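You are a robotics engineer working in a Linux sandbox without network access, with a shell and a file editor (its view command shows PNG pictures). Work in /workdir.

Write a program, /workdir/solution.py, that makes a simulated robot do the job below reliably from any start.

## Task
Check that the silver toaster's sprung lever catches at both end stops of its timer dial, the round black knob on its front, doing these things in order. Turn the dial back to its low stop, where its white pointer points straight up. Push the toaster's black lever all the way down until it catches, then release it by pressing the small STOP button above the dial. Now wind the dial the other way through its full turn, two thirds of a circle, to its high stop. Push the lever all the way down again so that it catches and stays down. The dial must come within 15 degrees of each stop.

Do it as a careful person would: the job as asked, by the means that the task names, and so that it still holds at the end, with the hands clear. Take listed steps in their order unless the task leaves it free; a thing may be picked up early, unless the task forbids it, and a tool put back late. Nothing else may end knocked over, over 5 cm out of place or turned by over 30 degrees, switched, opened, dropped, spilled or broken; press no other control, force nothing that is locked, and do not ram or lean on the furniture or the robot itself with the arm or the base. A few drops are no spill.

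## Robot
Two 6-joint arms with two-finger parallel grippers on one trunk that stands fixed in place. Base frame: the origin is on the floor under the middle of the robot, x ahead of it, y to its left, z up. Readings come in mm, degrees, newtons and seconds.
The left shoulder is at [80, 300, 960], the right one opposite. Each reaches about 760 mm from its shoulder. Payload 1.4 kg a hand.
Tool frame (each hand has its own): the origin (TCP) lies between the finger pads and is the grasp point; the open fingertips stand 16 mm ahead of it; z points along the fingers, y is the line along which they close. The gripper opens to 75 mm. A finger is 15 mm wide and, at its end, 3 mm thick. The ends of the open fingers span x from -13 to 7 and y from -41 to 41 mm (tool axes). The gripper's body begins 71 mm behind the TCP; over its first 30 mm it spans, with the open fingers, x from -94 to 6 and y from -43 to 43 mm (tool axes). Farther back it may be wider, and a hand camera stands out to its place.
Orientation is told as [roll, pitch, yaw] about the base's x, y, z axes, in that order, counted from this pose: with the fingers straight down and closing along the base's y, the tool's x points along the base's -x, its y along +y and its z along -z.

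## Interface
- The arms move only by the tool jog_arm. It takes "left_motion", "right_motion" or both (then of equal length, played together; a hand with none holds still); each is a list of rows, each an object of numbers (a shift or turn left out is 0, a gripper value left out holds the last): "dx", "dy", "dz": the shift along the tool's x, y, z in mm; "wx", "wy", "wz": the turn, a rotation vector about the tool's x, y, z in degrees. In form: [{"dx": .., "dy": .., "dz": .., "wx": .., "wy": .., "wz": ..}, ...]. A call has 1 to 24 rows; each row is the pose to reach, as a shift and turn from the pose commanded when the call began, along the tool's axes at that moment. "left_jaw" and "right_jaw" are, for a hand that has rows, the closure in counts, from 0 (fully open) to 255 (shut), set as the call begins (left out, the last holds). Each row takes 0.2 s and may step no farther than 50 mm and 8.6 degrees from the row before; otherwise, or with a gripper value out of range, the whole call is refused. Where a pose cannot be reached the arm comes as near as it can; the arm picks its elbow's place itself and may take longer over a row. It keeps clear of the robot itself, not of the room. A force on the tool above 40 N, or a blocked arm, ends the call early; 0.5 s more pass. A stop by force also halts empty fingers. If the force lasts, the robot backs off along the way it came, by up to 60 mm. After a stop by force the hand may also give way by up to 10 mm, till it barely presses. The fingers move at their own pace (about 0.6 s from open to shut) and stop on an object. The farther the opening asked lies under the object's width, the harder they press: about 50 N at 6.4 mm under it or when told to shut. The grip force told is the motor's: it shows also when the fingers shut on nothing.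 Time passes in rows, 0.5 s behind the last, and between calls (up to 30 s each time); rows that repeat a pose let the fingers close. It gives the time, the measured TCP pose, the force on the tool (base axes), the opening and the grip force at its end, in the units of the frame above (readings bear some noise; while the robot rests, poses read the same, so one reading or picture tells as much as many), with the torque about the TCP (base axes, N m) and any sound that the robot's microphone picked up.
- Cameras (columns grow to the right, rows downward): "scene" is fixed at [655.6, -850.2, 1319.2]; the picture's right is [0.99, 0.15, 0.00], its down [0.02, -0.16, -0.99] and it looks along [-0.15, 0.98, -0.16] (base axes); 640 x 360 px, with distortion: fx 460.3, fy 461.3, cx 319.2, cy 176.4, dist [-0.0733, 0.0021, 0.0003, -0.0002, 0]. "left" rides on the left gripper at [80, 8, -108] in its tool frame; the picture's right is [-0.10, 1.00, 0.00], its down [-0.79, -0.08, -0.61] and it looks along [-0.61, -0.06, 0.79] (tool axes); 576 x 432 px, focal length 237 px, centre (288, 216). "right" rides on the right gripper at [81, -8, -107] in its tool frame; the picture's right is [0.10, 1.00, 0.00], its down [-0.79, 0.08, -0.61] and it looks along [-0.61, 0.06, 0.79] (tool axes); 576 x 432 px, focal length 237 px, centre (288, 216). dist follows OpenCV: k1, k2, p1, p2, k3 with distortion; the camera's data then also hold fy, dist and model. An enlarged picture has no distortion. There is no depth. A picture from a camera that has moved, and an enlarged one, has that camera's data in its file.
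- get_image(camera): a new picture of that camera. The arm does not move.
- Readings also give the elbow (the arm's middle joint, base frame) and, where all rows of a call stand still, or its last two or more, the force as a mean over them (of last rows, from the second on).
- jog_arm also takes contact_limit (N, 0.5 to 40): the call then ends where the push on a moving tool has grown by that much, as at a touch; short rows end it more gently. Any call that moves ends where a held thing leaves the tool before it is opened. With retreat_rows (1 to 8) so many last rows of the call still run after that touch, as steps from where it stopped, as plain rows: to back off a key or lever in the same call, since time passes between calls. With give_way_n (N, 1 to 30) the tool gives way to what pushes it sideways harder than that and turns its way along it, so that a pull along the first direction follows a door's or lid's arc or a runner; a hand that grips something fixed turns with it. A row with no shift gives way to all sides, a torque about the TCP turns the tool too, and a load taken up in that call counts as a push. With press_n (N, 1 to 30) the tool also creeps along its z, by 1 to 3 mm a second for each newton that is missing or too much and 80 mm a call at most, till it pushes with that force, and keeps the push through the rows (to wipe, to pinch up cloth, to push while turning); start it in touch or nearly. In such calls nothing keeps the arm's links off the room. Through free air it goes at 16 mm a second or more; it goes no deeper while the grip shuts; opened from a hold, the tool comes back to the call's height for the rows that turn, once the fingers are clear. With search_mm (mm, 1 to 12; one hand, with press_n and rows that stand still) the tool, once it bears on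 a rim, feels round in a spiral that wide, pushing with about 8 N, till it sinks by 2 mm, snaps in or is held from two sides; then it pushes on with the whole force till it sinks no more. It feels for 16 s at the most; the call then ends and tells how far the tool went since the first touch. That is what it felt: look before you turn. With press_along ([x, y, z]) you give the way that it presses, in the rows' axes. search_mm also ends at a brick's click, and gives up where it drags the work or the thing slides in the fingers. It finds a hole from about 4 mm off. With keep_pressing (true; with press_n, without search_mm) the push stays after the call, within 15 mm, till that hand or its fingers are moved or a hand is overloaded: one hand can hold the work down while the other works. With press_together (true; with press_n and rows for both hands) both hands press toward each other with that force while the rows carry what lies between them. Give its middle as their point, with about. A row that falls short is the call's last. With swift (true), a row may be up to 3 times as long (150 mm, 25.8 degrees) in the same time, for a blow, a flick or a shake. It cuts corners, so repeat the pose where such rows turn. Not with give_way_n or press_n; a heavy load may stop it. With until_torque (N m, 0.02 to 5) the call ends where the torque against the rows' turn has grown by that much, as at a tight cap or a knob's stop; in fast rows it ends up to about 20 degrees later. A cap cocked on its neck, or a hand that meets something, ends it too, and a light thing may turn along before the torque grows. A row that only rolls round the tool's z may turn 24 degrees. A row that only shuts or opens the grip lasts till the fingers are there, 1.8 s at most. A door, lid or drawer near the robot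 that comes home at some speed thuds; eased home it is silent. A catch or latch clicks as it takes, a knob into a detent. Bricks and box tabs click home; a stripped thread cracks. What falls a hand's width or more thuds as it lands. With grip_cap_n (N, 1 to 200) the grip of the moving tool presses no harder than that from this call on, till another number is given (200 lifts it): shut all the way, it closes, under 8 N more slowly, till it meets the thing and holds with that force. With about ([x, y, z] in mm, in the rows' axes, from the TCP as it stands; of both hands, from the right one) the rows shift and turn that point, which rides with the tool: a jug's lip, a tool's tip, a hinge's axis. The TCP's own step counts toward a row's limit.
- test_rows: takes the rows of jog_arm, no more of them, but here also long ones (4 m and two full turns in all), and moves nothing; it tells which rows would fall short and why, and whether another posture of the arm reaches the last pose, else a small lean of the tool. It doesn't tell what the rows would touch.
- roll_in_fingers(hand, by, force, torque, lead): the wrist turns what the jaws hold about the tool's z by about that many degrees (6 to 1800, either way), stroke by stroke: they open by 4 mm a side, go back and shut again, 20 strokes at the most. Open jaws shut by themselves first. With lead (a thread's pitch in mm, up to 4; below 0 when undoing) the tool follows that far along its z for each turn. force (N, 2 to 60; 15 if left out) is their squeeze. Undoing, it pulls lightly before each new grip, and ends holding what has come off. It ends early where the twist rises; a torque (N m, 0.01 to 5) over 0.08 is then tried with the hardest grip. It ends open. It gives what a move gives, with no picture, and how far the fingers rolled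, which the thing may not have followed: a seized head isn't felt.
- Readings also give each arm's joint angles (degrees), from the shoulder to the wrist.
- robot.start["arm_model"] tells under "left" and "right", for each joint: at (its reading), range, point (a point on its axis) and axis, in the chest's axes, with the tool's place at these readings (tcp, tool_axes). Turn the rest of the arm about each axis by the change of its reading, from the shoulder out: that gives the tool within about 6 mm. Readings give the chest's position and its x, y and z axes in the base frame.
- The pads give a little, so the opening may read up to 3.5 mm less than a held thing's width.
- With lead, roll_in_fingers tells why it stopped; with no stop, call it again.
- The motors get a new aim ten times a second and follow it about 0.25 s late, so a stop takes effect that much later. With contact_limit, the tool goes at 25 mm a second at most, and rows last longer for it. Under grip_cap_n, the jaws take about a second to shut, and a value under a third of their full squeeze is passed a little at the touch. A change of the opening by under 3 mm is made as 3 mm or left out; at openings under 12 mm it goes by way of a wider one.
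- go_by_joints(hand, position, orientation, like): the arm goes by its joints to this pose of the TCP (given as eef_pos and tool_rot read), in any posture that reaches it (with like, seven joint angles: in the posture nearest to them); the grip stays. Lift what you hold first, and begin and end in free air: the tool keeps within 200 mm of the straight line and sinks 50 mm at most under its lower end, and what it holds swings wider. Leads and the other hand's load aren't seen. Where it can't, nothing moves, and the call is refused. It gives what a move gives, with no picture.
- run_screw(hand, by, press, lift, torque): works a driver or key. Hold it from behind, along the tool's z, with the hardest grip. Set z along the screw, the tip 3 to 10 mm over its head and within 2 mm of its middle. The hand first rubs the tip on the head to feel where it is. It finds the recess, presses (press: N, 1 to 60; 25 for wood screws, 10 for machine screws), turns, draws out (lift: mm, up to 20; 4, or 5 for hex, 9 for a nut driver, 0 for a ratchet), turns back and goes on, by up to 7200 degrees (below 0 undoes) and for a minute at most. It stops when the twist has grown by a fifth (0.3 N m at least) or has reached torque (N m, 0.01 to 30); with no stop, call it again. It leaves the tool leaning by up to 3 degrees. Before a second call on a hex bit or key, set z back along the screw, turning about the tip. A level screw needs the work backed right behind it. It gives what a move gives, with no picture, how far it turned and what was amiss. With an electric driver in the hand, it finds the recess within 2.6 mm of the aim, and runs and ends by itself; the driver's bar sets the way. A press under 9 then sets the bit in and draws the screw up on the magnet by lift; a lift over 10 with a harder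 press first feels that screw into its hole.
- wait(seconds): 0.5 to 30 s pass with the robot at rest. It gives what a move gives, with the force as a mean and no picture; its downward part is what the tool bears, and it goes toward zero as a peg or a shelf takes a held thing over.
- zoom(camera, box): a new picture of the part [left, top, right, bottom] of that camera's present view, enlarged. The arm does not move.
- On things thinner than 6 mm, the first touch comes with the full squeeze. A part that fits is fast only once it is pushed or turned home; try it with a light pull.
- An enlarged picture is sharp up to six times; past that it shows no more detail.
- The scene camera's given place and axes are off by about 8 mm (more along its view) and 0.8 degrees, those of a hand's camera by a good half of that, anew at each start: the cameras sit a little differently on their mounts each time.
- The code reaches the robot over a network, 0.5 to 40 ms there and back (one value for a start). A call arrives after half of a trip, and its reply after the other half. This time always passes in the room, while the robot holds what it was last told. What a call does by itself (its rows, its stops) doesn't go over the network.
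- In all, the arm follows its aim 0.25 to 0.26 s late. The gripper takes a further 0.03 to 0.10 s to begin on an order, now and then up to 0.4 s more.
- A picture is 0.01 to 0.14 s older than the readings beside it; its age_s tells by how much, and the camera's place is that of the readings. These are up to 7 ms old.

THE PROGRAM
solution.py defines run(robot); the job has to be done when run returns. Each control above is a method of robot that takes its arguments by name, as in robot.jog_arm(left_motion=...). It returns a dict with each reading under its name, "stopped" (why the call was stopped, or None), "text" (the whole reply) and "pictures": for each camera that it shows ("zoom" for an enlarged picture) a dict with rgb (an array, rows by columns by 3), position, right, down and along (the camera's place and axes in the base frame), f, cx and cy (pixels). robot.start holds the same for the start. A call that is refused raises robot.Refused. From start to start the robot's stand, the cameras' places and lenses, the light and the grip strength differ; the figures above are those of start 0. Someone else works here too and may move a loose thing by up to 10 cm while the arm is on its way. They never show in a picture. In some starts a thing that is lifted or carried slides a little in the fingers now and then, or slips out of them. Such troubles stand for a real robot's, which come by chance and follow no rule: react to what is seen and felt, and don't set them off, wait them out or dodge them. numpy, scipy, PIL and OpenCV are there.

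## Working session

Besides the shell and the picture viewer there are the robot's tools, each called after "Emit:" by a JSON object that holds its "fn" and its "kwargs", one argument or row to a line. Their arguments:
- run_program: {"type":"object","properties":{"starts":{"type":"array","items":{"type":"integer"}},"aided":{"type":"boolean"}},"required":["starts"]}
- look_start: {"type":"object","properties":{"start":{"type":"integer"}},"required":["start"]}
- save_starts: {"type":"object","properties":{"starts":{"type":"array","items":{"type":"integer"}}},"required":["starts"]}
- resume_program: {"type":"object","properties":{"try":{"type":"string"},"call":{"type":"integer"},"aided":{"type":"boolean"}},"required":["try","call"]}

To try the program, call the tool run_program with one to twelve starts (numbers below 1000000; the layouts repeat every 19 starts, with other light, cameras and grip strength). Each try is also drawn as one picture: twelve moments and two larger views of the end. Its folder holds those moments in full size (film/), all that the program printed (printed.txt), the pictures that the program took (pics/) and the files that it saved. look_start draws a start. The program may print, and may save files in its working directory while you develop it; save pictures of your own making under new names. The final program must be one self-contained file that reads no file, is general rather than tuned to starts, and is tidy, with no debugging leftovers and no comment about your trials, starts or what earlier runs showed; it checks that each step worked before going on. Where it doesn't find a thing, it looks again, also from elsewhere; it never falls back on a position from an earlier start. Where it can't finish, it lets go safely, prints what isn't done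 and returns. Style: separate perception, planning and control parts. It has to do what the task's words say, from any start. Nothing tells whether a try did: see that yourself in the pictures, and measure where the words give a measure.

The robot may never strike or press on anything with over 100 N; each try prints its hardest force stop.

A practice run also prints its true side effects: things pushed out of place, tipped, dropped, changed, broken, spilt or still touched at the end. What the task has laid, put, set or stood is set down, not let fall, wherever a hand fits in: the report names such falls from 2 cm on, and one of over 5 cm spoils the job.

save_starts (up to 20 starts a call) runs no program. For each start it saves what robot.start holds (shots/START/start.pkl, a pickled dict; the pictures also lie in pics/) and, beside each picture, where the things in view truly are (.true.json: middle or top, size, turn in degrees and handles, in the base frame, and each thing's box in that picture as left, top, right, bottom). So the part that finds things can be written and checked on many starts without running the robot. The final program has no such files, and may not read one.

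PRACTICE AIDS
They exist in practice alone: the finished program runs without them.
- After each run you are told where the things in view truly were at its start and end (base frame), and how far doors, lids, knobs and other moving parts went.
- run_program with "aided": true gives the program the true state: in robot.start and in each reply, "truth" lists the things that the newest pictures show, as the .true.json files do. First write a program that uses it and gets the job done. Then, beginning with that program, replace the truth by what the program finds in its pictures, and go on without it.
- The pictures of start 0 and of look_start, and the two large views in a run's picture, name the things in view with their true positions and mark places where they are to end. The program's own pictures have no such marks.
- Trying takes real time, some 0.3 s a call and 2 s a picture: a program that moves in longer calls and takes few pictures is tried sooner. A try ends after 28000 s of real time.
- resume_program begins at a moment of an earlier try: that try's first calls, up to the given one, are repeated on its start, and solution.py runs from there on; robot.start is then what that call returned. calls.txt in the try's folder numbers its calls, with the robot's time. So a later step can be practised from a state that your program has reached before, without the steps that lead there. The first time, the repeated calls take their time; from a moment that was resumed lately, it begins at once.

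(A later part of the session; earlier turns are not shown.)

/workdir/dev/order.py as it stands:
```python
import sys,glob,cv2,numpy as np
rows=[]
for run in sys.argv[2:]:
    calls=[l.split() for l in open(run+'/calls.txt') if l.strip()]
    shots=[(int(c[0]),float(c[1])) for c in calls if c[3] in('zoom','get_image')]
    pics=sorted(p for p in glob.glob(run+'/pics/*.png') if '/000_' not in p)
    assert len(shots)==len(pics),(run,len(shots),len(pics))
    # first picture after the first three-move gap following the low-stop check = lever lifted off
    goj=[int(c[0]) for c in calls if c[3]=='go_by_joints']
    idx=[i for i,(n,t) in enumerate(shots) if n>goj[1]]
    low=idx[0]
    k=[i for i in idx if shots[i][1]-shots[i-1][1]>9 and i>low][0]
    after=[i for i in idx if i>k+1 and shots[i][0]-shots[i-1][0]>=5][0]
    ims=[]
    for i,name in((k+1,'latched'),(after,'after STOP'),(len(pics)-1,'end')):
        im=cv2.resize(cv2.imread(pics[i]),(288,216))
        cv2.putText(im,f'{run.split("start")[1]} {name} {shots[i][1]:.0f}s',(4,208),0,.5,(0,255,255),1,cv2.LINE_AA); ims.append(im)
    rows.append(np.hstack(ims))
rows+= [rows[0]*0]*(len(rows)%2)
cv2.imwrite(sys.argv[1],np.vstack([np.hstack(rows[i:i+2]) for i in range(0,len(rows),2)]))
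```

Emit:
{"fn": "run_program", "kwargs": {
  "starts": [949904,107447,915494,344331,601771,950412,178605,29290,432513,427498,79651,109263]
}}

```text
start 949904: the program ran to its end; ended at 185 s after 102 calls; force stops 0; side effects: none; picture: runs/017_start949904/film.png
truly, at the start (base frame, mm): browning dial middle [592.0, 47.0, 971.0], turned to 100.0 degrees (shut 0.0, open 240.0); toaster lever middle [684.0, 103.0, 1054.0], slid to -0.0 (shut 0.0, open 55.0); toaster cancel button middle [595.0, 47.0, 1026.0], slid to -0.0 (shut 0.0, open 2.0); dishwasher power button middle [325.0, -349.0, 752.0], slid to -0.0 (shut 0.0, open 2.0); dishwasher start button middle [325.0, -409.0, 752.0], slid to -0.0 (shut 0.0, open 2.0); leftover egg roll middle [559.0, 420.0, 934.0], turned -90.0 degrees; side plate middle [580.0, 420.0, 924.0], turned -90.0 degrees; dishwasher program dial middle [323.0, -582.0, 762.0], turned to -0.0 degrees (shut 0.0, open 240.0); right hot plate knob middle [607.0, -360.0, 944.0], turned to 0.0 degrees (shut 0.0, open 165.0); leftover egg roll middle [597.0, 420.0, 934.0], turned -90.0 degrees; left hot plate knob middle [607.0, -175.0, 944.0], turned to 0.0 degrees (shut 0.0, open 165.0); dishwasher door middle [353.0, -434.0, 496.0], turned to -0.0 degrees (shut 0.0, open 88.0)
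truly, at the end (base frame, mm): browning dial middle [592.0, 47.0, 971.0], turned to 240.0 degrees (shut 0.0, open 240.0); toaster lever middle [684.0, 103.0, 999.0], slid to 54.5 (shut 0.0, open 55.0); toaster cancel button middle [595.0, 47.0, 1026.0], slid to -0.0 (shut 0.0, open 2.0); dishwasher power button middle [325.0, -349.0, 752.0], slid to -0.0 (shut 0.0, open 2.0); dishwasher start button middle [325.0, -409.0, 752.0], slid to -0.0 (shut 0.0, open 2.0); dishwasher program dial middle [323.0, -582.0, 762.0], turned to -0.0 degrees (shut 0.0, open 240.0); right hot plate knob middle [607.0, -360.0, 944.0], turned to 0.0 degrees (shut 0.0, open 165.0); left hot plate knob middle [607.0, -175.0, 944.0], turned to 0.0 degrees (shut 0.0, open 165.0); toaster middle [740.0, 92.0, 1016.0], turned -90.0 degrees; leftover egg roll middle [559.0, 420.0, 934.0], turned -90.0 degrees; kettle lid middle [755.0, -175.0, 1112.0], turned -28.0 degrees; red kettle middle [744.0, -195.0, 1075.0], turned -28.0 degrees; dishwasher door middle [353.0, -434.0, 496.0], turned to -0.0 degrees (shut 0.0, open 88.0); side plate middle [580.0, 420.0, 924.0], turned -90.0 degrees; leftover egg roll middle [597.0, 420.0, 934.0], turned -90.0 degrees
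truly, parts that move: browning dial turns from 0 (shut) to 240 (open) degrees: 100 at the start, -0 to 240 on the way, 240 at the end; toaster lever slides from 0 (shut) to 55 (open) mm: -0 at the start, -0 to 54.9 on the way, 54.5 at the end; toaster cancel button slides from 0 (shut) to 2 (open) mm: -0 at the start, -0 to 2.2 on the way, -0 at the end; dishwasher power button slides from 0 (shut) to 2 (open) mm: -0 at the start, -0 to -0 on the way, -0 at the end; dishwasher start button slides from 0 (shut) to 2 (open) mm: -0 at the start, -0 to -0 on the way, -0 at the end; dishwasher program dial turns from 0 (shut) to 240 (open) degrees: -0 at the start, -0 to -0 on the way, -0 at the end; right hot plate knob turns from 0 (shut) to 165 (open) degrees: 0 at the start, 0 to 0 on the way, 0 at the end; left hot plate knob turns from 0 (shut) to 165 (open) degrees: 0 at the start, 0 to 0 on the way, 0 at the end
Done: the lever caught at both end stops of the dial.

start 107447: the program ran to its end; ended at 186 s after 102 calls; force stops 0; side effects: none; picture: runs/017_start107447/film.png
truly, at the start (base frame, mm): browning dial middle [592.0, 47.0, 971.0], turned to 100.0 degrees (shut 0.0, open 240.0); toaster lever middle [684.0, 103.0, 1054.0], slid to -0.0 (shut 0.0, open 55.0); toaster cancel button middle [595.0, 47.0, 1026.0], slid to -0.0 (shut 0.0, open 2.0); dishwasher power button middle [325.0, -349.0, 752.0], slid to -0.0 (shut 0.0, open 2.0); dishwasher start button middle [325.0, -409.0, 752.0], slid to -0.0 (shut 0.0, open 2.0); leftover egg roll middle [559.0, 420.0, 934.0], turned -90.0 degrees; side plate middle [580.0, 420.0, 924.0], turned -90.0 degrees; dishwasher program dial middle [323.0, -582.0, 762.0], turned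 to -0.0 degrees (shut 0.0, open 240.0); leftover egg roll middle [597.0, 420.0, 934.0], turned -90.0 degrees; left hot plate knob middle [607.0, -175.0, 944.0], turned to 0.0 degrees (shut 0.0, open 165.0); dishwasher door middle [353.0, -434.0, 496.0], turned to -0.0 degrees (shut 0.0, open 88.0)
truly, at the end (base frame, mm): browning dial middle [592.0, 48.0, 971.0], turned to 240.0 degrees (shut 0.0, open 240.0); toaster lever middle [684.0, 104.0, 999.0], slid to 54.5 (shut 0.0, open 55.0); toaster cancel button middle [595.0, 48.0, 1026.0], slid to -0.0 (shut 0.0, open 2.0); dishwasher power button middle [325.0, -349.0, 752.0], slid to -0.0 (shut 0.0, open 2.0); dishwasher start button middle [325.0, -409.0, 752.0], slid to -0.0 (shut 0.0, open 2.0); dishwasher program dial middle [323.0, -582.0, 762.0], turned to -0.0 degrees (shut 0.0, open 240.0); right hot plate knob middle [607.0, -360.0, 944.0], turned to 0.0 degrees (shut 0.0, open 165.0); left hot plate knob middle [607.0, -175.0, 944.0], turned to 0.0 degrees (shut 0.0, open 165.0); toaster middle [740.0, 93.0, 1016.0], turned -90.0 degrees; leftover egg roll middle [559.0, 420.0, 934.0], turned -90.0 degrees; red kettle middle [744.0, -195.0, 1075.0], turned -28.0 degrees; kettle lid middle [755.0, -175.0, 1112.0], turned -28.0 degrees; dishwasher door middle [353.0, -434.0, 496.0], turned to -0.0 degrees (shut 0.0, open 88.0); side plate middle [580.0, 420.0, 924.0], turned -90.0 degrees; leftover egg roll middle [597.0, 420.0, 934.0], turned -90.0 degrees
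truly, parts that move: browning dial turns from 0 (shut) to 240 (open) degrees: 100 at the start, -0 to 240 on the way, 240 at the end; toaster lever slides from 0 (shut) to 55 (open) mm: -0 at the start, -0 to 54.8 on the way, 54.5 at the end; toaster cancel button slides from 0 (shut) to 2 (open) mm: -0 at the start, -0 to 2.3 on the way, -0 at the end; dishwasher power button slides from 0 (shut) to 2 (open) mm: -0 at the start, -0 to -0 on the way, -0 at the end; dishwasher start button slides from 0 (shut) to 2 (open) mm: -0 at the start, -0 to -0 on the way, -0 at the end; dishwasher program dial turns from 0 (shut) to 240 (open) degrees: -0 at the start, -0 to -0 on the way, -0 at the end; left hot plate knob turns from 0 (shut) to 165 (open) degrees: 0 at the start, 0 to 0 on the way, 0 at the end; dishwasher door turns from 0 (shut) to 88 (open) degrees: -0 at the start, -0 to -0 on the way, -0 at the end
Done: the lever caught at both end stops of the dial.

start 915494: the program ran to its end; ended at 181 s after 101 calls; force stops 0; side effects: none; picture: runs/017_start915494/film.png
truly, at the start (base frame, mm): browning dial middle [592.0, 47.0, 971.0], turned to 100.0 degrees (shut 0.0, open 240.0); toaster lever middle [684.0, 103.0, 1054.0], slid to -0.0 (shut 0.0, open 55.0); toaster cancel button middle [595.0, 47.0, 1026.0], slid to -0.0 (shut 0.0, open 2.0); dishwasher power button middle [325.0, -349.0, 752.0], slid to -0.0 (shut 0.0, open 2.0); dishwasher start button middle [325.0, -409.0, 752.0], slid to -0.0 (shut 0.0, open 2.0); leftover egg roll middle [559.0, 420.0, 934.0], turned -90.0 degrees; side plate middle [580.0, 420.0, 924.0], turned -90.0 degrees; dishwasher program dial middle [323.0, -582.0, 762.0], turned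 to -0.0 degrees (shut 0.0, open 240.0); leftover egg roll middle [597.0, 420.0, 934.0], turned -90.0 degrees; left hot plate knob middle [607.0, -175.0, 944.0], turned to 0.0 degrees (shut 0.0, open 165.0); dishwasher door middle [353.0, -434.0, 496.0], turned to -0.0 degrees (shut 0.0, open 88.0)
truly, at the end (base frame, mm): browning dial middle [592.0, 47.0, 971.0], turned to 240.0 degrees (shut 0.0, open 240.0); toaster lever middle [684.0, 103.0, 999.0], slid to 54.5 (shut 0.0, open 55.0); toaster cancel button middle [595.0, 47.0, 1026.0], slid to -0.0 (shut 0.0, open 2.0); dishwasher power button middle [325.0, -349.0, 752.0], slid to -0.0 (shut 0.0, open 2.0); dishwasher start button middle [325.0, -409.0, 752.0], slid to -0.0 (shut 0.0, open 2.0); dishwasher program dial middle [323.0, -582.0, 762.0], turned to -0.0 degrees (shut 0.0, open 240.0); left hot plate knob middle [607.0, -175.0, 944.0], turned to 0.0 degrees (shut 0.0, open 165.0); toaster middle [740.0, 92.0, 1016.0], turned -90.0 degrees; leftover egg roll middle [559.0, 420.0, 934.0], turned -90.0 degrees; red kettle middle [744.0, -195.0, 1075.0], turned -28.0 degrees; kettle lid middle [755.0, -175.0, 1112.0], turned -28.0 degrees; dishwasher door middle [353.0, -434.0, 496.0], turned to -0.0 degrees (shut 0.0, open 88.0); side plate middle [580.0, 420.0, 924.0], turned -90.0 degrees; leftover egg roll middle [597.0, 420.0, 934.0], turned -90.0 degrees
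truly, parts that move: browning dial turns from 0 (shut) to 240 (open) degrees: 100 at the start, -0 to 240 on the way, 240 at the end; toaster lever slides from 0 (shut) to 55 (open) mm: -0 at the start, -0 to 54.8 on the way, 54.5 at the end; toaster cancel button slides from 0 (shut) to 2 (open) mm: -0 at the start, -0 to 2.2 on the way, -0 at the end; dishwasher power button slides from 0 (shut) to 2 (open) mm: -0 at the start, -0 to -0 on the way, -0 at the end; dishwasher start button slides from 0 (shut) to 2 (open) mm: -0 at the start, -0 to -0 on the way, -0 at the end; dishwasher program dial turns from 0 (shut) to 240 (open) degrees: -0 at the start, -0 to -0 on the way, -0 at the end; left hot plate knob turns from 0 (shut) to 165 (open) degrees: 0 at the start, 0 to 0 on the way, 0 at the end; dishwasher door turns from 0 (shut) to 88 (open) degrees: -0 at the start, -0 to -0 on the way, -0 at the end
Done: the lever caught at both end stops of the dial.

start 344331: the program ran to its end; ended at 187 s after 102 calls; force stops 0; side effects: none; picture: runs/017_start344331/film.png
truly, at the start (base frame, mm): browning dial middle [592.0, -3.0, 971.0], turned to 100.0 degrees (shut 0.0, open 240.0); toaster lever middle [684.0, 53.0, 1054.0], slid to -0.0 (shut 0.0, open 55.0); toaster cancel button middle [595.0, -3.0, 1026.0], slid to -0.0 (shut 0.0, open 2.0); dishwasher power button middle [325.0, -399.0, 752.0], slid to -0.0 (shut 0.0, open 2.0); dishwasher start button middle [325.0, -459.0, 752.0], slid to -0.0 (shut 0.0, open 2.0); leftover egg roll middle [559.0, 370.0, 934.0], turned -90.0 degrees; side plate middle [580.0, 370.0, 924.0], turned -90.0 degrees; leftover egg roll middle [597.0, 370.0, 934.0], turned -90.0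 degrees; left hot plate knob middle [607.0, -225.0, 944.0], turned to 0.0 degrees (shut 0.0, open 165.0); right hot plate knob middle [607.0, -410.0, 944.0], turned to 0.0 degrees (shut 0.0, open 165.0); dishwasher door middle [353.0, -484.0, 496.0], turned to -0.0 degrees (shut 0.0, open 88.0)
truly, at the end (base frame, mm): browning dial middle [592.0, -2.0, 971.0], turned to 240.0 degrees (shut 0.0, open 240.0); toaster lever middle [684.0, 53.0, 999.0], slid to 54.5 (shut 0.0, open 55.0); toaster cancel button middle [595.0, -2.0, 1026.0], slid to -0.0 (shut 0.0, open 2.0); dishwasher power button middle [325.0, -399.0, 752.0], slid to -0.0 (shut 0.0, open 2.0); dishwasher start button middle [325.0, -459.0, 752.0], slid to -0.0 (shut 0.0, open 2.0); left hot plate knob middle [607.0, -225.0, 944.0], turned to 0.0 degrees (shut 0.0, open 165.0); toaster middle [740.0, 43.0, 1016.0], turned -90.0 degrees; right hot plate knob middle [607.0, -410.0, 944.0], turned to 0.0 degrees (shut 0.0, open 165.0); leftover egg roll middle [559.0, 370.0, 934.0], turned -90.0 degrees; kettle lid middle [755.0, -225.0, 1112.0], turned -28.0 degrees; red kettle middle [744.0, -245.0, 1075.0], turned -28.0 degrees; side plate middle [580.0, 370.0, 924.0], turned -90.0 degrees; leftover egg roll middle [597.0, 370.0, 934.0], turned -90.0 degrees; dishwasher door middle [353.0, -484.0, 496.0], turned to -0.0 degrees (shut 0.0, open 88.0)
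truly, parts that move: browning dial turns from 0 (shut) to 240 (open) degrees: 100 at the start, -0 to 240 on the way, 240 at the end; toaster lever slides from 0 (shut) to 55 (open) mm: -0 at the start, -0 to 54.9 on the way, 54.5 at the end; toaster cancel button slides from 0 (shut) to 2 (open) mm: -0 at the start, -0 to 2.4 on the way, -0 at the end; dishwasher power button slides from 0 (shut) to 2 (open) mm: -0 at the start, -0 to -0 on the way, -0 at the end; dishwasher start button slides from 0 (shut) to 2 (open) mm: -0 at the start, -0 to -0 on the way, -0 at the end; left hot plate knob turns from 0 (shut) to 165 (open) degrees: 0 at the start, 0 to 0 on the way, 0 at the end; right hot plate knob turns from 0 (shut) to 165 (open) degrees: 0 at the start, 0 to 0 on the way, 0 at the end; dishwasher door turns from 0 (shut) to 88 (open) degrees: -0 at the start, -0 to -0 on the way, -0 at the end
Done: the lever caught at both end stops of the dial.

start 601771: the program ran to its end; ended at 185 s after 101 calls; force stops 0; side effects: none; picture: runs/017_start601771/film.png
truly, at the start (base frame, mm): browning dial middle [642.0, 47.0, 971.0], turned to 100.0 degrees (shut 0.0, open 240.0); toaster lever middle [734.0, 103.0, 1054.0], slid to -0.0 (shut 0.0, open 55.0); toaster cancel button middle [645.0, 47.0, 1026.0], slid to -0.0 (shut 0.0, open 2.0); dishwasher power button middle [375.0, -349.0, 752.0], slid to -0.0 (shut 0.0, open 2.0); dishwasher start button middle [375.0, -409.0, 752.0], slid to -0.0 (shut 0.0, open 2.0); dishwasher program dial middle [373.0, -582.0, 762.0], turned to -0.0 degrees (shut 0.0, open 240.0); leftover egg roll middle [609.0, 420.0, 934.0], turned -90.0 degrees; side plate middle [630.0, 420.0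, 924.0], turned -90.0 degrees; right hot plate knob middle [657.0, -360.0, 944.0], turned to 0.0 degrees (shut 0.0, open 165.0); leftover egg roll middle [647.0, 420.0, 934.0], turned -90.0 degrees; left hot plate knob middle [657.0, -175.0, 944.0], turned to 0.0 degrees (shut 0.0, open 165.0); dishwasher door middle [403.0, -434.0, 496.0], turned to -0.0 degrees (shut 0.0, open 88.0)
truly, at the end (base frame, mm): browning dial middle [642.0, 47.0, 971.0], turned to 240.0 degrees (shut 0.0, open 240.0); toaster lever middle [734.0, 103.0, 999.0], slid to 54.5 (shut 0.0, open 55.0); toaster cancel button middle [645.0, 47.0, 1026.0], slid to -0.0 (shut 0.0, open 2.0); dishwasher power button middle [375.0, -349.0, 752.0], slid to -0.0 (shut 0.0, open 2.0); dishwasher start button middle [375.0, -409.0, 752.0], slid to -0.0 (shut 0.0, open 2.0); dishwasher program dial middle [373.0, -582.0, 762.0], turned to -0.0 degrees (shut 0.0, open 240.0); toaster middle [790.0, 92.0, 1016.0], turned -90.0 degrees; left hot plate knob middle [657.0, -175.0, 944.0], turned to 0.0 degrees (shut 0.0, open 165.0); right hot plate knob middle [657.0, -360.0, 944.0], turned to 0.0 degrees (shut 0.0, open 165.0); leftover egg roll middle [609.0, 420.0, 934.0], turned -90.0 degrees; red kettle middle [794.0, -195.0, 1075.0], turned -28.0 degrees; kettle lid middle [805.0, -175.0, 1112.0], turned -28.0 degrees; side plate middle [630.0, 420.0, 924.0], turned -90.0 degrees; leftover egg roll middle [647.0, 420.0, 934.0], turned -90.0 degrees; dishwasher door middle [403.0, -434.0, 496.0], turned to -0.0 degrees (shut 0.0, open 88.0)
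truly, parts that move: browning dial turns from 0 (shut) to 240 (open) degrees: 100 at the start, -0 to 240 on the way, 240 at the end; toaster lever slides from 0 (shut) to 55 (open) mm: -0 at the start, -0 to 54.8 on the way, 54.5 at the end; toaster cancel button slides from 0 (shut) to 2 (open) mm: -0 at the start, -0 to 2.3 on the way, -0 at the end; dishwasher power button slides from 0 (shut) to 2 (open) mm: -0 at the start, -0 to -0 on the way, -0 at the end; dishwasher start button slides from 0 (shut) to 2 (open) mm: -0 at the start, -0 to -0 on the way, -0 at the end; dishwasher program dial turns from 0 (shut) to 240 (open) degrees: -0 at the start, -0 to -0 on the way, -0 at the end; right hot plate knob turns from 0 (shut) to 165 (open) degrees: 0 at the start, 0 to 0 on the way, 0 at the end; left hot plate knob turns from 0 (shut) to 165 (open) degrees: 0 at the start, 0 to 0 on the way, 0 at the end
Done: the lever caught at both end stops of the dial.

start 950412: the program ran to its end; ended at 182 s after 102 calls; force stops 0; side effects: none; picture: runs/017_start950412/film.png
truly, at the start (base frame, mm): browning dial middle [592.0, -3.0, 971.0], turned to 100.0 degrees (shut 0.0, open 240.0); toaster lever middle [684.0, 53.0, 1054.0], slid to -0.0 (shut 0.0, open 55.0); toaster cancel button middle [595.0, -3.0, 1026.0], slid to -0.0 (shut 0.0, open 2.0); dishwasher power button middle [325.0, -399.0, 752.0], slid to -0.0 (shut 0.0, open 2.0); dishwasher start button middle [325.0, -459.0, 752.0], slid to -0.0 (shut 0.0, open 2.0); leftover egg roll middle [559.0, 370.0, 934.0], turned -90.0 degrees; side plate middle [580.0, 370.0, 924.0], turned -90.0 degrees; leftover egg roll middle [597.0, 370.0, 934.0], turned -90.0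 degrees; left hot plate knob middle [607.0, -225.0, 944.0], turned to 0.0 degrees (shut 0.0, open 165.0); dishwasher door middle [353.0, -484.0, 496.0], turned to -0.0 degrees (shut 0.0, open 88.0)
truly, at the end (base frame, mm): browning dial middle [592.0, -3.0, 971.0], turned to 240.0 degrees (shut 0.0, open 240.0); toaster lever middle [684.0, 53.0, 999.0], slid to 54.5 (shut 0.0, open 55.0); toaster cancel button middle [595.0, -3.0, 1026.0], slid to -0.0 (shut 0.0, open 2.0); dishwasher power button middle [325.0, -399.0, 752.0], slid to -0.0 (shut 0.0, open 2.0); dishwasher start button middle [325.0, -459.0, 752.0], slid to -0.0 (shut 0.0, open 2.0); left hot plate knob middle [607.0, -225.0, 944.0], turned to 0.0 degrees (shut 0.0, open 165.0); toaster middle [740.0, 42.0, 1016.0], turned -90.0 degrees; leftover egg roll middle [559.0, 370.0, 934.0], turned -90.0 degrees; kettle lid middle [755.0, -225.0, 1112.0], turned -28.0 degrees; red kettle middle [744.0, -245.0, 1075.0], turned -28.0 degrees; side plate middle [580.0, 370.0, 924.0], turned -90.0 degrees; leftover egg roll middle [597.0, 370.0, 934.0], turned -90.0 degrees; dishwasher door middle [353.0, -484.0, 496.0], turned to -0.0 degrees (shut 0.0, open 88.0)
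truly, parts that move: browning dial turns from 0 (shut) to 240 (open) degrees: 100 at the start, -0 to 240 on the way, 240 at the end; toaster lever slides from 0 (shut) to 55 (open) mm: -0 at the start, -0 to 54.9 on the way, 54.5 at the end; toaster cancel button slides from 0 (shut) to 2 (open) mm: -0 at the start, -0 to 2.2 on the way, -0 at the end; dishwasher power button slides from 0 (shut) to 2 (open) mm: -0 at the start, -0 to -0 on the way, -0 at the end; dishwasher start button slides from 0 (shut) to 2 (open) mm: -0 at the start, -0 to -0 on the way, -0 at the end; left hot plate knob turns from 0 (shut) to 165 (open) degrees: 0 at the start, 0 to 0 on the way, 0 at the end; dishwasher door turns from 0 (shut) to 88 (open) degrees: -0 at the start, -0 to -0 on the way, -0 at the end
Done: the lever caught at both end stops of the dial.

start 178605: the program ran to its end; ended at 184 s after 102 calls; force stops 0; side effects: none; picture: runs/017_start178605/film.png
truly, at the start (base frame, mm): browning dial middle [592.0, 47.0, 971.0], turned to 100.0 degrees (shut 0.0, open 240.0); toaster lever middle [684.0, 103.0, 1054.0], slid to -0.0 (shut 0.0, open 55.0); toaster cancel button middle [595.0, 47.0, 1026.0], slid to -0.0 (shut 0.0, open 2.0); dishwasher power button middle [325.0, -349.0, 752.0], slid to -0.0 (shut 0.0, open 2.0); dishwasher start button middle [325.0, -409.0, 752.0], slid to -0.0 (shut 0.0, open 2.0); leftover egg roll middle [559.0, 420.0, 934.0], turned -90.0 degrees; side plate middle [580.0, 420.0, 924.0], turned -90.0 degrees; dishwasher program dial middle [323.0, -582.0, 762.0], turned to -0.0 degrees (shut 0.0, open 240.0); leftover egg roll middle [597.0, 420.0, 934.0], turned -90.0 degrees; left hot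 plate knob middle [607.0, -175.0, 944.0], turned to 0.0 degrees (shut 0.0, open 165.0); dishwasher door middle [353.0, -434.0, 496.0], turned to -0.0 degrees (shut 0.0, open 88.0)
truly, at the end (base frame, mm): browning dial middle [592.0, 47.0, 971.0], turned to 240.0 degrees (shut 0.0, open 240.0); toaster lever middle [684.0, 103.0, 999.0], slid to 54.5 (shut 0.0, open 55.0); toaster cancel button middle [595.0, 47.0, 1026.0], slid to -0.0 (shut 0.0, open 2.0); dishwasher power button middle [325.0, -349.0, 752.0], slid to -0.0 (shut 0.0, open 2.0); dishwasher start button middle [325.0, -409.0, 752.0], slid to -0.0 (shut 0.0, open 2.0); dishwasher program dial middle [323.0, -582.0, 762.0], turned to -0.0 degrees (shut 0.0, open 240.0); left hot plate knob middle [607.0, -175.0, 944.0], turned to 0.0 degrees (shut 0.0, open 165.0); toaster middle [740.0, 92.0, 1016.0], turned -90.0 degrees; leftover egg roll middle [559.0, 420.0, 934.0], turned -90.0 degrees; red kettle middle [744.0, -195.0, 1075.0], turned -28.0 degrees; kettle lid middle [755.0, -175.0, 1112.0], turned -28.0 degrees; side plate middle [580.0, 420.0, 924.0], turned -90.0 degrees; dishwasher door middle [353.0, -434.0, 496.0], turned to -0.0 degrees (shut 0.0, open 88.0); leftover egg roll middle [597.0, 420.0, 934.0], turned -90.0 degrees
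truly, parts that move: browning dial turns from 0 (shut) to 240 (open) degrees: 100 at the start, -0 to 240 on the way, 240 at the end; toaster lever slides from 0 (shut) to 55 (open) mm: -0 at the start, -0 to 54.8 on the way, 54.5 at the end; toaster cancel button slides from 0 (shut) to 2 (open) mm: -0 at the start, -0 to 2.4 on the way, -0 at the end; dishwasher power button slides from 0 (shut) to 2 (open) mm: -0 at the start, -0 to -0 on the way, -0 at the end; dishwasher start button slides from 0 (shut) to 2 (open) mm: -0 at the start, -0 to -0 on the way, -0 at the end; dishwasher program dial turns from 0 (shut) to 240 (open) degrees: -0 at the start, -0 to -0 on the way, -0 at the end; left hot plate knob turns from 0 (shut) to 165 (open) degrees: 0 at the start, 0 to 0 on the way, 0 at the end; dishwasher door turns from 0 (shut) to 88 (open) degrees: -0 at the start, -0 to -0 on the way, -0 at the end
Done: the lever caught at both end stops of the dial.

start 29290: the program ran to its end; ended at 185 s after 103 calls; force stops 0; side effects: none; picture: runs/017_start29290/film.png
truly, at the start (base frame, mm): browning dial middle [592.0, 47.0, 971.0], turned to 100.0 degrees (shut 0.0, open 240.0); toaster lever middle [684.0, 103.0, 1054.0], slid to -0.0 (shut 0.0, open 55.0); toaster cancel button middle [595.0, 47.0, 1026.0], slid to -0.0 (shut 0.0, open 2.0); dishwasher power button middle [325.0, -349.0, 752.0], slid to -0.0 (shut 0.0, open 2.0); dishwasher start button middle [325.0, -409.0, 752.0], slid to -0.0 (shut 0.0, open 2.0); leftover egg roll middle [559.0, 420.0, 934.0], turned -90.0 degrees; side plate middle [580.0, 420.0, 924.0], turned -90.0 degrees; dishwasher program dial middle [323.0, -582.0, 762.0], turned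 to -0.0 degrees (shut 0.0, open 240.0); left hot plate knob middle [607.0, -175.0, 944.0], turned to 0.0 degrees (shut 0.0, open 165.0); dishwasher door middle [353.0, -434.0, 496.0], turned to -0.0 degrees (shut 0.0, open 88.0)
truly, at the end (base frame, mm): browning dial middle [592.0, 48.0, 971.0], turned to 238.9 degrees (shut 0.0, open 240.0); toaster lever middle [684.0, 104.0, 999.0], slid to 54.5 (shut 0.0, open 55.0); toaster cancel button middle [595.0, 48.0, 1026.0], slid to -0.0 (shut 0.0, open 2.0); dishwasher power button middle [325.0, -349.0, 752.0], slid to -0.0 (shut 0.0, open 2.0); dishwasher start button middle [325.0, -409.0, 752.0], slid to -0.0 (shut 0.0, open 2.0); dishwasher program dial middle [323.0, -582.0, 762.0], turned to -0.0 degrees (shut 0.0, open 240.0); toaster middle [740.0, 93.0, 1016.0], turned -90.0 degrees; left hot plate knob middle [607.0, -175.0, 944.0], turned to 0.0 degrees (shut 0.0, open 165.0); leftover egg roll middle [559.0, 420.0, 934.0], turned -90.0 degrees; red kettle middle [744.0, -195.0, 1075.0], turned -28.0 degrees; kettle lid middle [755.0, -175.0, 1112.0], turned -28.0 degrees; side plate middle [580.0, 420.0, 924.0], turned -90.0 degrees; dishwasher door middle [353.0, -434.0, 496.0], turned to -0.0 degrees (shut 0.0, open 88.0); leftover egg roll middle [597.0, 420.0, 934.0], turned -90.0 degrees
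truly, parts that move: browning dial turns from 0 (shut) to 240 (open) degrees: 100 at the start, -0 to 240 on the way, 238.9 at the end; toaster lever slides from 0 (shut) to 55 (open) mm: -0 at the start, -0 to 54.9 on the way, 54.5 at the end; toaster cancel button slides from 0 (shut) to 2 (open) mm: -0 at the start, -0 to 2.4 on the way, -0 at the end; dishwasher power button slides from 0 (shut) to 2 (open) mm: -0 at the start, -0 to -0 on the way, -0 at the end; dishwasher start button slides from 0 (shut) to 2 (open) mm: -0 at the start, -0 to -0 on the way, -0 at the end; dishwasher program dial turns from 0 (shut) to 240 (open) degrees: -0 at the start, -0 to -0 on the way, -0 at the end; left hot plate knob turns from 0 (shut) to 165 (open) degrees: 0 at the start, 0 to 0 on the way, 0 at the end; dishwasher door turns from 0 (shut) to 88 (open) degrees: -0 at the start, -0 to -0 on the way, -0 at the end
Done: the lever caught at both end stops of the dial.

start 432513: the program ran to its end; ended at 185 s after 102 calls; force stops 0; side effects: none; picture: runs/017_start432513/film.png
truly, at the start (base frame, mm): browning dial middle [592.0, 47.0, 971.0], turned to 100.0 degrees (shut 0.0, open 240.0); toaster lever middle [684.0, 103.0, 1054.0], slid to -0.0 (shut 0.0, open 55.0); toaster cancel button middle [595.0, 47.0, 1026.0], slid to -0.0 (shut 0.0, open 2.0); dishwasher power button middle [325.0, -349.0, 752.0], slid to -0.0 (shut 0.0, open 2.0); dishwasher start button middle [325.0, -409.0, 752.0], slid to -0.0 (shut 0.0, open 2.0); leftover egg roll middle [559.0, 420.0, 934.0], turned -90.0 degrees; side plate middle [580.0, 420.0, 924.0], turned -90.0 degrees; dishwasher program dial middle [323.0, -582.0, 762.0], turned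 to -0.0 degrees (shut 0.0, open 240.0); leftover egg roll middle [597.0, 420.0, 934.0], turned -90.0 degrees; left hot plate knob middle [607.0, -175.0, 944.0], turned to 0.0 degrees (shut 0.0, open 165.0); dishwasher door middle [353.0, -434.0, 496.0], turned to -0.0 degrees (shut 0.0, open 88.0)
truly, at the end (base frame, mm): browning dial middle [592.0, 47.0, 971.0], turned to 240.0 degrees (shut 0.0, open 240.0); toaster lever middle [684.0, 103.0, 999.0], slid to 54.5 (shut 0.0, open 55.0); toaster cancel button middle [595.0, 47.0, 1026.0], slid to -0.0 (shut 0.0, open 2.0); dishwasher power button middle [325.0, -349.0, 752.0], slid to -0.0 (shut 0.0, open 2.0); dishwasher start button middle [325.0, -409.0, 752.0], slid to -0.0 (shut 0.0, open 2.0); dishwasher program dial middle [323.0, -582.0, 762.0], turned to -0.0 degrees (shut 0.0, open 240.0); toaster middle [740.0, 92.0, 1016.0], turned -90.0 degrees; left hot plate knob middle [607.0, -175.0, 944.0], turned to 0.0 degrees (shut 0.0, open 165.0); leftover egg roll middle [559.0, 420.0, 934.0], turned -90.0 degrees; kettle lid middle [755.0, -175.0, 1112.0], turned -28.0 degrees; red kettle middle [744.0, -195.0, 1075.0], turned -28.0 degrees; side plate middle [580.0, 420.0, 924.0], turned -90.0 degrees; dishwasher door middle [353.0, -434.0, 496.0], turned to -0.0 degrees (shut 0.0, open 88.0); leftover egg roll middle [597.0, 420.0, 934.0], turned -90.0 degrees
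truly, parts that move: browning dial turns from 0 (shut) to 240 (open) degrees: 100 at the start, -0 to 240 on the way, 240 at the end; toaster lever slides from 0 (shut) to 55 (open) mm: -0 at the start, -0 to 54.9 on the way, 54.5 at the end; toaster cancel button slides from 0 (shut) to 2 (open) mm: -0 at the start, -0 to 1.9 on the way, -0 at the end; dishwasher power button slides from 0 (shut) to 2 (open) mm: -0 at the start, -0 to -0 on the way, -0 at the end; dishwasher start button slides from 0 (shut) to 2 (open) mm: -0 at the start, -0 to -0 on the way, -0 at the end; dishwasher program dial turns from 0 (shut) to 240 (open) degrees: -0 at the start, -0 to -0 on the way, -0 at the end; left hot plate knob turns from 0 (shut) to 165 (open) degrees: 0 at the start, 0 to 0 on the way, 0 at the end; dishwasher door turns from 0 (shut) to 88 (open) degrees: -0 at the start, -0 to -0 on the way, -0 at the end
Done: the lever caught at both end stops of the dial.

start 427498: the program ran to its end; ended at 183 s after 101 calls; force stops 0; side effects: none; picture: runs/017_start427498/film.png
truly, at the start (base frame, mm): browning dial middle [592.0, 47.0, 971.0], turned to 100.0 degrees (shut 0.0, open 240.0); toaster lever middle [684.0, 103.0, 1054.0], slid to -0.0 (shut 0.0, open 55.0); toaster cancel button middle [595.0, 47.0, 1026.0], slid to -0.0 (shut 0.0, open 2.0); dishwasher power button middle [325.0, -349.0, 752.0], slid to -0.0 (shut 0.0, open 2.0); dishwasher start button middle [325.0, -409.0, 752.0], slid to -0.0 (shut 0.0, open 2.0); leftover egg roll middle [559.0, 420.0, 934.0], turned -90.0 degrees; side plate middle [580.0, 420.0, 924.0], turned -90.0 degrees; dishwasher program dial middle [323.0, -582.0, 762.0], turned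 to -0.0 degrees (shut 0.0, open 240.0); right hot plate knob middle [607.0, -360.0, 944.0], turned to 0.0 degrees (shut 0.0, open 165.0); leftover egg roll middle [597.0, 420.0, 934.0], turned -90.0 degrees; left hot plate knob middle [607.0, -175.0, 944.0], turned to 0.0 degrees (shut 0.0, open 165.0); dishwasher door middle [353.0, -434.0, 496.0], turned to -0.0 degrees (shut 0.0, open 88.0)
truly, at the end (base frame, mm): browning dial middle [592.0, 48.0, 971.0], turned to 240.0 degrees (shut 0.0, open 240.0); toaster lever middle [684.0, 104.0, 999.0], slid to 54.5 (shut 0.0, open 55.0); toaster cancel button middle [595.0, 48.0, 1026.0], slid to -0.0 (shut 0.0, open 2.0); dishwasher power button middle [325.0, -349.0, 752.0], slid to -0.0 (shut 0.0, open 2.0); dishwasher start button middle [325.0, -409.0, 752.0], slid to -0.0 (shut 0.0, open 2.0); dishwasher program dial middle [323.0, -582.0, 762.0], turned to -0.0 degrees (shut 0.0, open 240.0); right hot plate knob middle [607.0, -360.0, 944.0], turned to 0.0 degrees (shut 0.0, open 165.0); toaster middle [740.0, 93.0, 1016.0], turned -90.0 degrees; left hot plate knob middle [607.0, -175.0, 944.0], turned to 0.0 degrees (shut 0.0, open 165.0); leftover egg roll middle [559.0, 420.0, 934.0], turned -90.0 degrees; kettle lid middle [755.0, -175.0, 1112.0], turned -28.0 degrees; red kettle middle [744.0, -195.0, 1075.0], turned -28.0 degrees; side plate middle [580.0, 420.0, 924.0], turned -90.0 degrees; dishwasher door middle [353.0, -434.0, 496.0], turned to -0.0 degrees (shut 0.0, open 88.0); leftover egg roll middle [597.0, 420.0, 934.0], turned -90.0 degrees
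truly, parts that move: browning dial turns from 0 (shut) to 240 (open) degrees: 100 at the start, -0 to 240 on the way, 240 at the end; toaster lever slides from 0 (shut) to 55 (open) mm: -0 at the start, -0 to 54.9 on the way, 54.5 at the end; toaster cancel button slides from 0 (shut) to 2 (open) mm: -0 at the start, -0 to 1.8 on the way, -0 at the end; dishwasher power button slides from 0 (shut) to 2 (open) mm: -0 at the start, -0 to -0 on the way, -0 at the end; dishwasher start button slides from 0 (shut) to 2 (open) mm: -0 at the start, -0 to -0 on the way, -0 at the end; dishwasher program dial turns from 0 (shut) to 240 (open) degrees: -0 at the start, -0 to -0 on the way, -0 at the end; right hot plate knob turns from 0 (shut) to 165 (open) degrees: 0 at the start, 0 to 0 on the way, 0 at the end; left hot plate knob turns from 0 (shut) to 165 (open) degrees: 0 at the start, 0 to 0 on the way, 0 at the end
Done: the lever caught at both end stops of the dial.

start 79651: the program ran to its end; ended at 187 s after 101 calls; force stops 0; side effects: none; picture: runs/017_start79651/film.png
truly, at the start (base frame, mm): browning dial middle [642.0, 47.0, 971.0], turned to 100.0 degrees (shut 0.0, open 240.0); toaster lever middle [734.0, 103.0, 1054.0], slid to -0.0 (shut 0.0, open 55.0); toaster cancel button middle [645.0, 47.0, 1026.0], slid to -0.0 (shut 0.0, open 2.0); dishwasher power button middle [375.0, -349.0, 752.0], slid to -0.0 (shut 0.0, open 2.0); dishwasher start button middle [375.0, -409.0, 752.0], slid to -0.0 (shut 0.0, open 2.0); dishwasher program dial middle [373.0, -582.0, 762.0], turned to -0.0 degrees (shut 0.0, open 240.0); leftover egg roll middle [609.0, 420.0, 934.0], turned -90.0 degrees; side plate middle [630.0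, 420.0, 924.0], turned -90.0 degrees; leftover egg roll middle [647.0, 420.0, 934.0], turned -90.0 degrees; left hot plate knob middle [657.0, -175.0, 944.0], turned to 0.0 degrees (shut 0.0, open 165.0); dishwasher door middle [403.0, -434.0, 496.0], turned to -0.0 degrees (shut 0.0, open 88.0)
truly, at the end (base frame, mm): browning dial middle [642.0, 47.0, 971.0], turned to 240.0 degrees (shut 0.0, open 240.0); toaster lever middle [734.0, 103.0, 999.0], slid to 54.5 (shut 0.0, open 55.0); toaster cancel button middle [645.0, 47.0, 1026.0], slid to -0.0 (shut 0.0, open 2.0); dishwasher power button middle [375.0, -349.0, 752.0], slid to -0.0 (shut 0.0, open 2.0); dishwasher start button middle [375.0, -409.0, 752.0], slid to -0.0 (shut 0.0, open 2.0); dishwasher program dial middle [373.0, -582.0, 762.0], turned to -0.0 degrees (shut 0.0, open 240.0); toaster middle [790.0, 92.0, 1016.0], turned -90.0 degrees; left hot plate knob middle [657.0, -175.0, 944.0], turned to 0.0 degrees (shut 0.0, open 165.0); right hot plate knob middle [657.0, -360.0, 944.0], turned to 0.0 degrees (shut 0.0, open 165.0); leftover egg roll middle [609.0, 420.0, 934.0], turned -90.0 degrees; kettle lid middle [805.0, -175.0, 1112.0], turned -28.0 degrees; red kettle middle [794.0, -195.0, 1075.0], turned -28.0 degrees; side plate middle [630.0, 420.0, 924.0], turned -90.0 degrees; leftover egg roll middle [647.0, 420.0, 934.0], turned -90.0 degrees; dishwasher door middle [403.0, -434.0, 496.0], turned to -0.0 degrees (shut 0.0, open 88.0)
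truly, parts that move: browning dial turns from 0 (shut) to 240 (open) degrees: 100 at the start, -0 to 240 on the way, 240 at the end; toaster lever slides from 0 (shut) to 55 (open) mm: -0 at the start, -0 to 54.8 on the way, 54.5 at the end; toaster cancel button slides from 0 (shut) to 2 (open) mm: -0 at the start, -0 to 2.1 on the way, -0 at the end; dishwasher power button slides from 0 (shut) to 2 (open) mm: -0 at the start, -0 to -0 on the way, -0 at the end; dishwasher start button slides from 0 (shut) to 2 (open) mm: -0 at the start, -0 to -0 on the way, -0 at the end; dishwasher program dial turns from 0 (shut) to 240 (open) degrees: -0 at the start, -0 to -0 on the way, -0 at the end; left hot plate knob turns from 0 (shut) to 165 (open) degrees: 0 at the start, 0 to 0 on the way, 0 at the end; dishwasher door turns from 0 (shut) to 88 (open) degrees: -0 at the start, -0 to -0 on the way, -0 at the end
Done: the lever caught at both end stops of the dial.

start 109263: the program ran to its end; ended at 187 s after 103 calls; force stops 0; side effects: none; picture: runs/017_start109263/film.png
truly, at the start (base frame, mm): browning dial middle [592.0, -3.0, 971.0], turned to 100.0 degrees (shut 0.0, open 240.0); toaster lever middle [684.0, 53.0, 1054.0], slid to -0.0 (shut 0.0, open 55.0); toaster cancel button middle [595.0, -3.0, 1026.0], slid to -0.0 (shut 0.0, open 2.0); dishwasher power button middle [325.0, -399.0, 752.0], slid to -0.0 (shut 0.0, open 2.0); dishwasher start button middle [325.0, -459.0, 752.0], slid to -0.0 (shut 0.0, open 2.0); leftover egg roll middle [559.0, 370.0, 934.0], turned -90.0 degrees; side plate middle [580.0, 370.0, 924.0], turned -90.0 degrees; leftover egg roll middle [597.0, 370.0, 934.0], turned -90.0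 degrees; dishwasher door middle [353.0, -484.0, 496.0], turned to -0.0 degrees (shut 0.0, open 88.0)
truly, at the end (base frame, mm): browning dial middle [592.0, -3.0, 971.0], turned to 240.0 degrees (shut 0.0, open 240.0); toaster lever middle [684.0, 53.0, 999.0], slid to 54.5 (shut 0.0, open 55.0); toaster cancel button middle [595.0, -3.0, 1026.0], slid to -0.0 (shut 0.0, open 2.0); dishwasher power button middle [325.0, -399.0, 752.0], slid to -0.0 (shut 0.0, open 2.0); dishwasher start button middle [325.0, -459.0, 752.0], slid to -0.0 (shut 0.0, open 2.0); left hot plate knob middle [607.0, -225.0, 944.0], turned to 0.0 degrees (shut 0.0, open 165.0); toaster middle [740.0, 42.0, 1016.0], turned -90.0 degrees; leftover egg roll middle [559.0, 370.0, 934.0], turned -90.0 degrees; kettle lid middle [755.0, -225.0, 1112.0], turned -28.0 degrees; red kettle middle [744.0, -245.0, 1075.0], turned -28.0 degrees; side plate middle [580.0, 370.0, 924.0], turned -90.0 degrees; leftover egg roll middle [597.0, 370.0, 934.0], turned -90.0 degrees; dishwasher door middle [353.0, -484.0, 496.0], turned to -0.0 degrees (shut 0.0, open 88.0)
truly, parts that move: browning dial turns from 0 (shut) to 240 (open) degrees: 100 at the start, -0 to 240 on the way, 240 at the end; toaster lever slides from 0 (shut) to 55 (open) mm: -0 at the start, -0 to 54.8 on the way, 54.5 at the end; toaster cancel button slides from 0 (shut) to 2 (open) mm: -0 at the start, -0 to 2.4 on the way, -0 at the end; dishwasher power button slides from 0 (shut) to 2 (open) mm: -0 at the start, -0 to -0 on the way, -0 at the end; dishwasher start button slides from 0 (shut) to 2 (open) mm: -0 at the start, -0 to -0 on the way, -0 at the end; dishwasher door turns from 0 (shut) to 88 (open) degrees: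 -0 at the start, -0 to -0 on the way, -0 at the end; left hot plate knob turns from 0 (shut) to 165 (open) degrees: 0 at the start, 0 to 0 on the way, 0 at the end
Done: the lever caught at both end stops of the dial.
```

```bash
cd /workdir; python3 dev/order.py pics/order17.png runs/017_*; cat runs/01[57]_*/printed.txt | sort | uniq -c; md5sum solution.py runs/017_start109263/solution.py; grep -n "#" solution.py | cut -c1-130
```

```text
     24 Done: the lever caught at both end stops of the dial.
92c9f993b9e0c81a73fc9836f2b130d5  solution.py
92c9f993b9e0c81a73fc9836f2b130d5  runs/017_start109263/solution.py
27:# ------------------------------------------------------------------ geometry
95:# -------------------------------------------------------------------- shapes
96:# The toaster's frame lies where the dial's axis meets the front: x into the
97:# toaster, y to the left, z up. The dial's angle is a turn about x from straight up.
111:# A finger in the tool's frame, with y counted outward from its pad: the edge that
112:# the hand's camera sees, from the back over the tip, and a hull round all of it.
118:FINGER_LEAD = np.array([-6.2, 0.0, 12.0])    # the corner that meets an upright face
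119:FINGER_HEEL = np.array([6.3, 0.0, 12.5])     # the corner that meets a level top
126:# ---------------------------------------------------------------- perception
129:Fit = namedtuple("Fit", "pose support length")    # the share and the length of outline on edges
389:# ------------------------------------------------------------------ planning
390:# Poses of the tool in the toaster's frame. The hand leans down by TILT: then its
391:# camera, which hangs below it, clears the counter and its body clears the toaster.
394:MAX_ROLL = 85.0          # of the hand about the dial's axis, for room over the counter
395:MAX_SKEW = 20.0          # between bar and fingers; closing turns the dial by as much
396:OVERTURN = 3.0           # to come home to an end stop
397:GRIP_CLEARANCE = 4.0     # between the fingertips and the dial's disc
398:LOOKOUT_FLOOR = 1015.0   # from this height on, the hand passes well over the counter
473:# ------------------------------------------------------------------- control
475:SQUEEZE = 15.0           # newtons; so light that the fingers give at the dial's stops
649:# ----------------------------------------------------------------------- job
651:DIAL_GAP = 32.0          # of the fingers round the dial's bar
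662:        self.front = None        # the toaster's pose as last seen; it varies with the arm's posture
663:        self.anchor = None       # that pose as seen from the overview
664:        self.dial = None         # the last reading since the dial was touched
665:        self.lever = None        # the reading in the last picture
735:                if roll in (start, end):    # in between, the hand may hide too much
773:        with suppress(Stopped):    # the lever's own stop may end this move
804:        if self.lever_is(LEVER_TRAVEL):    # its timer may be about to end, so begin afresh
```

View /workdir/pics/order17.png

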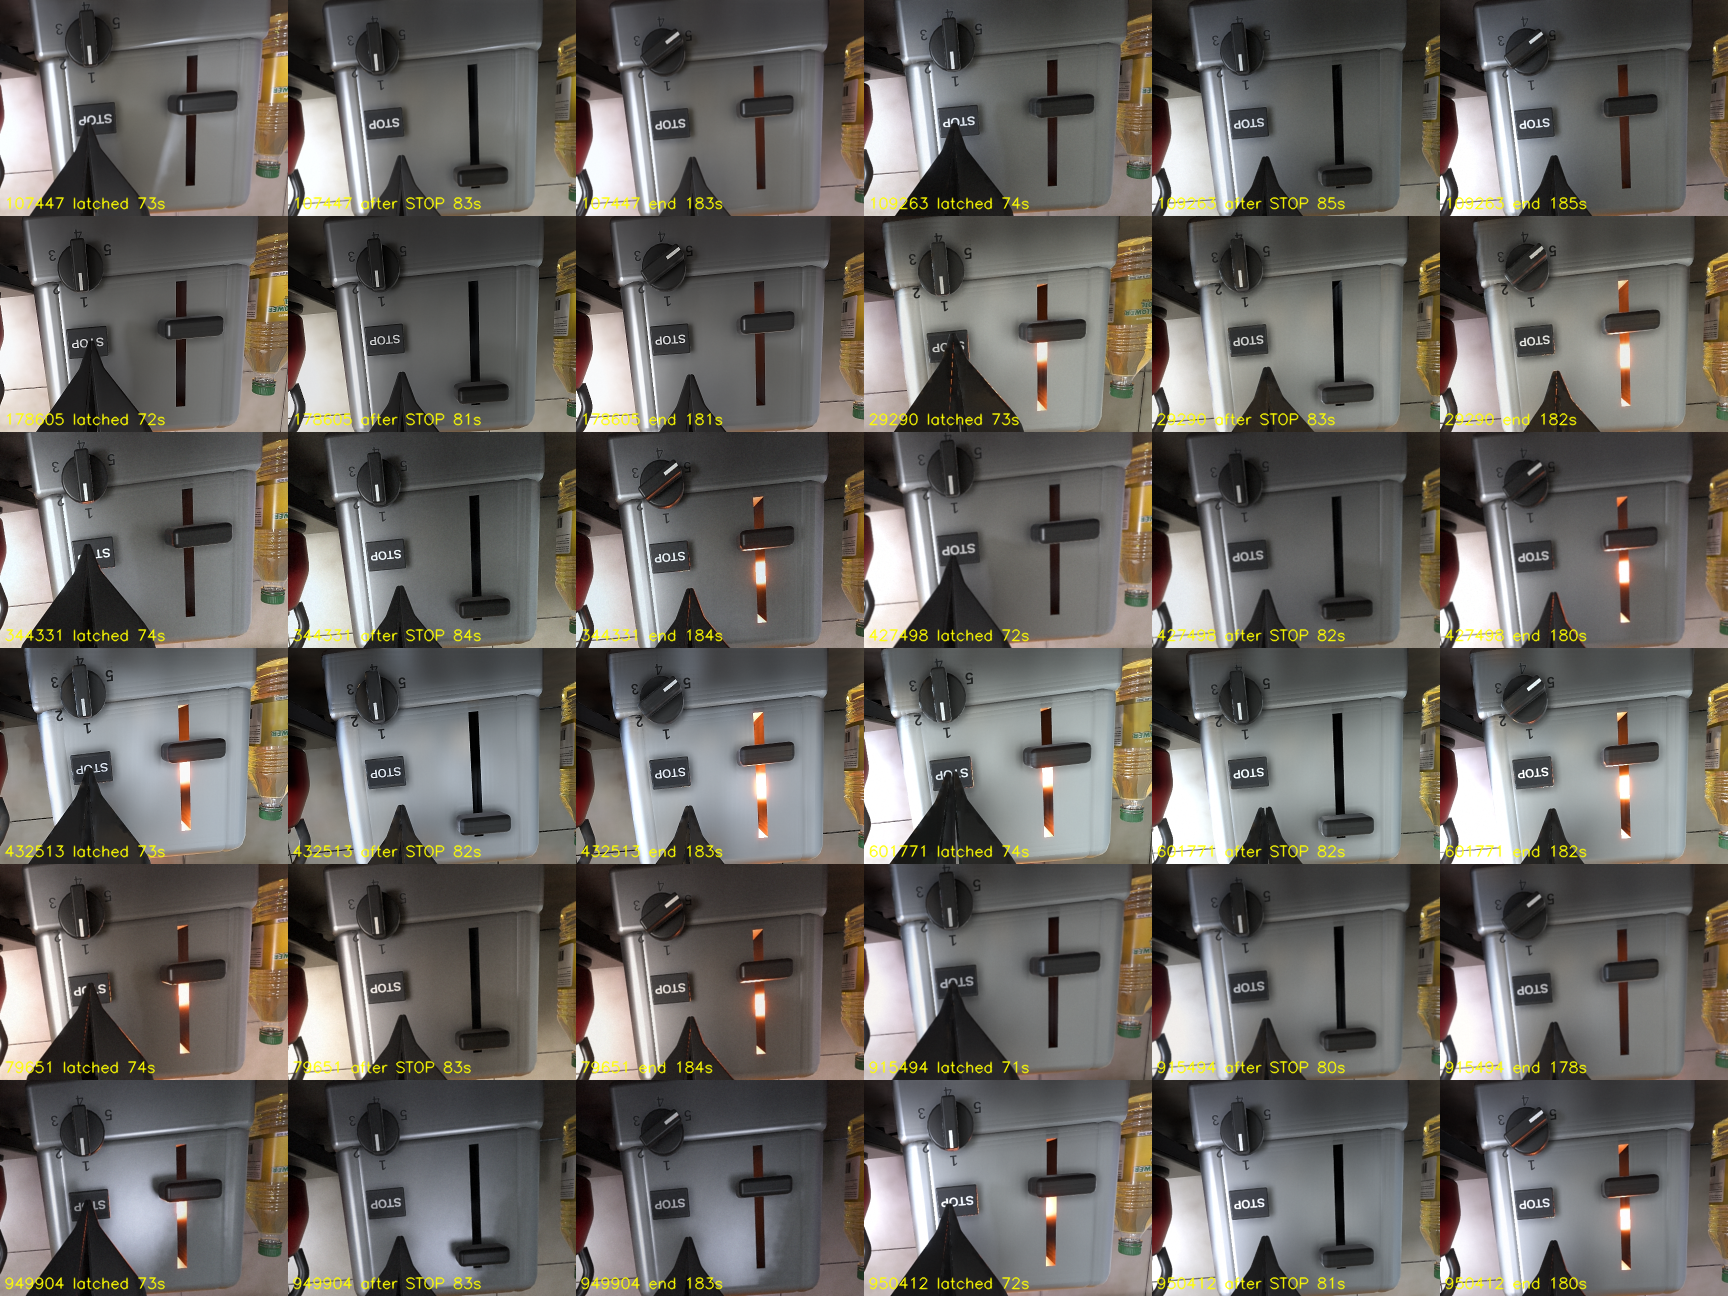

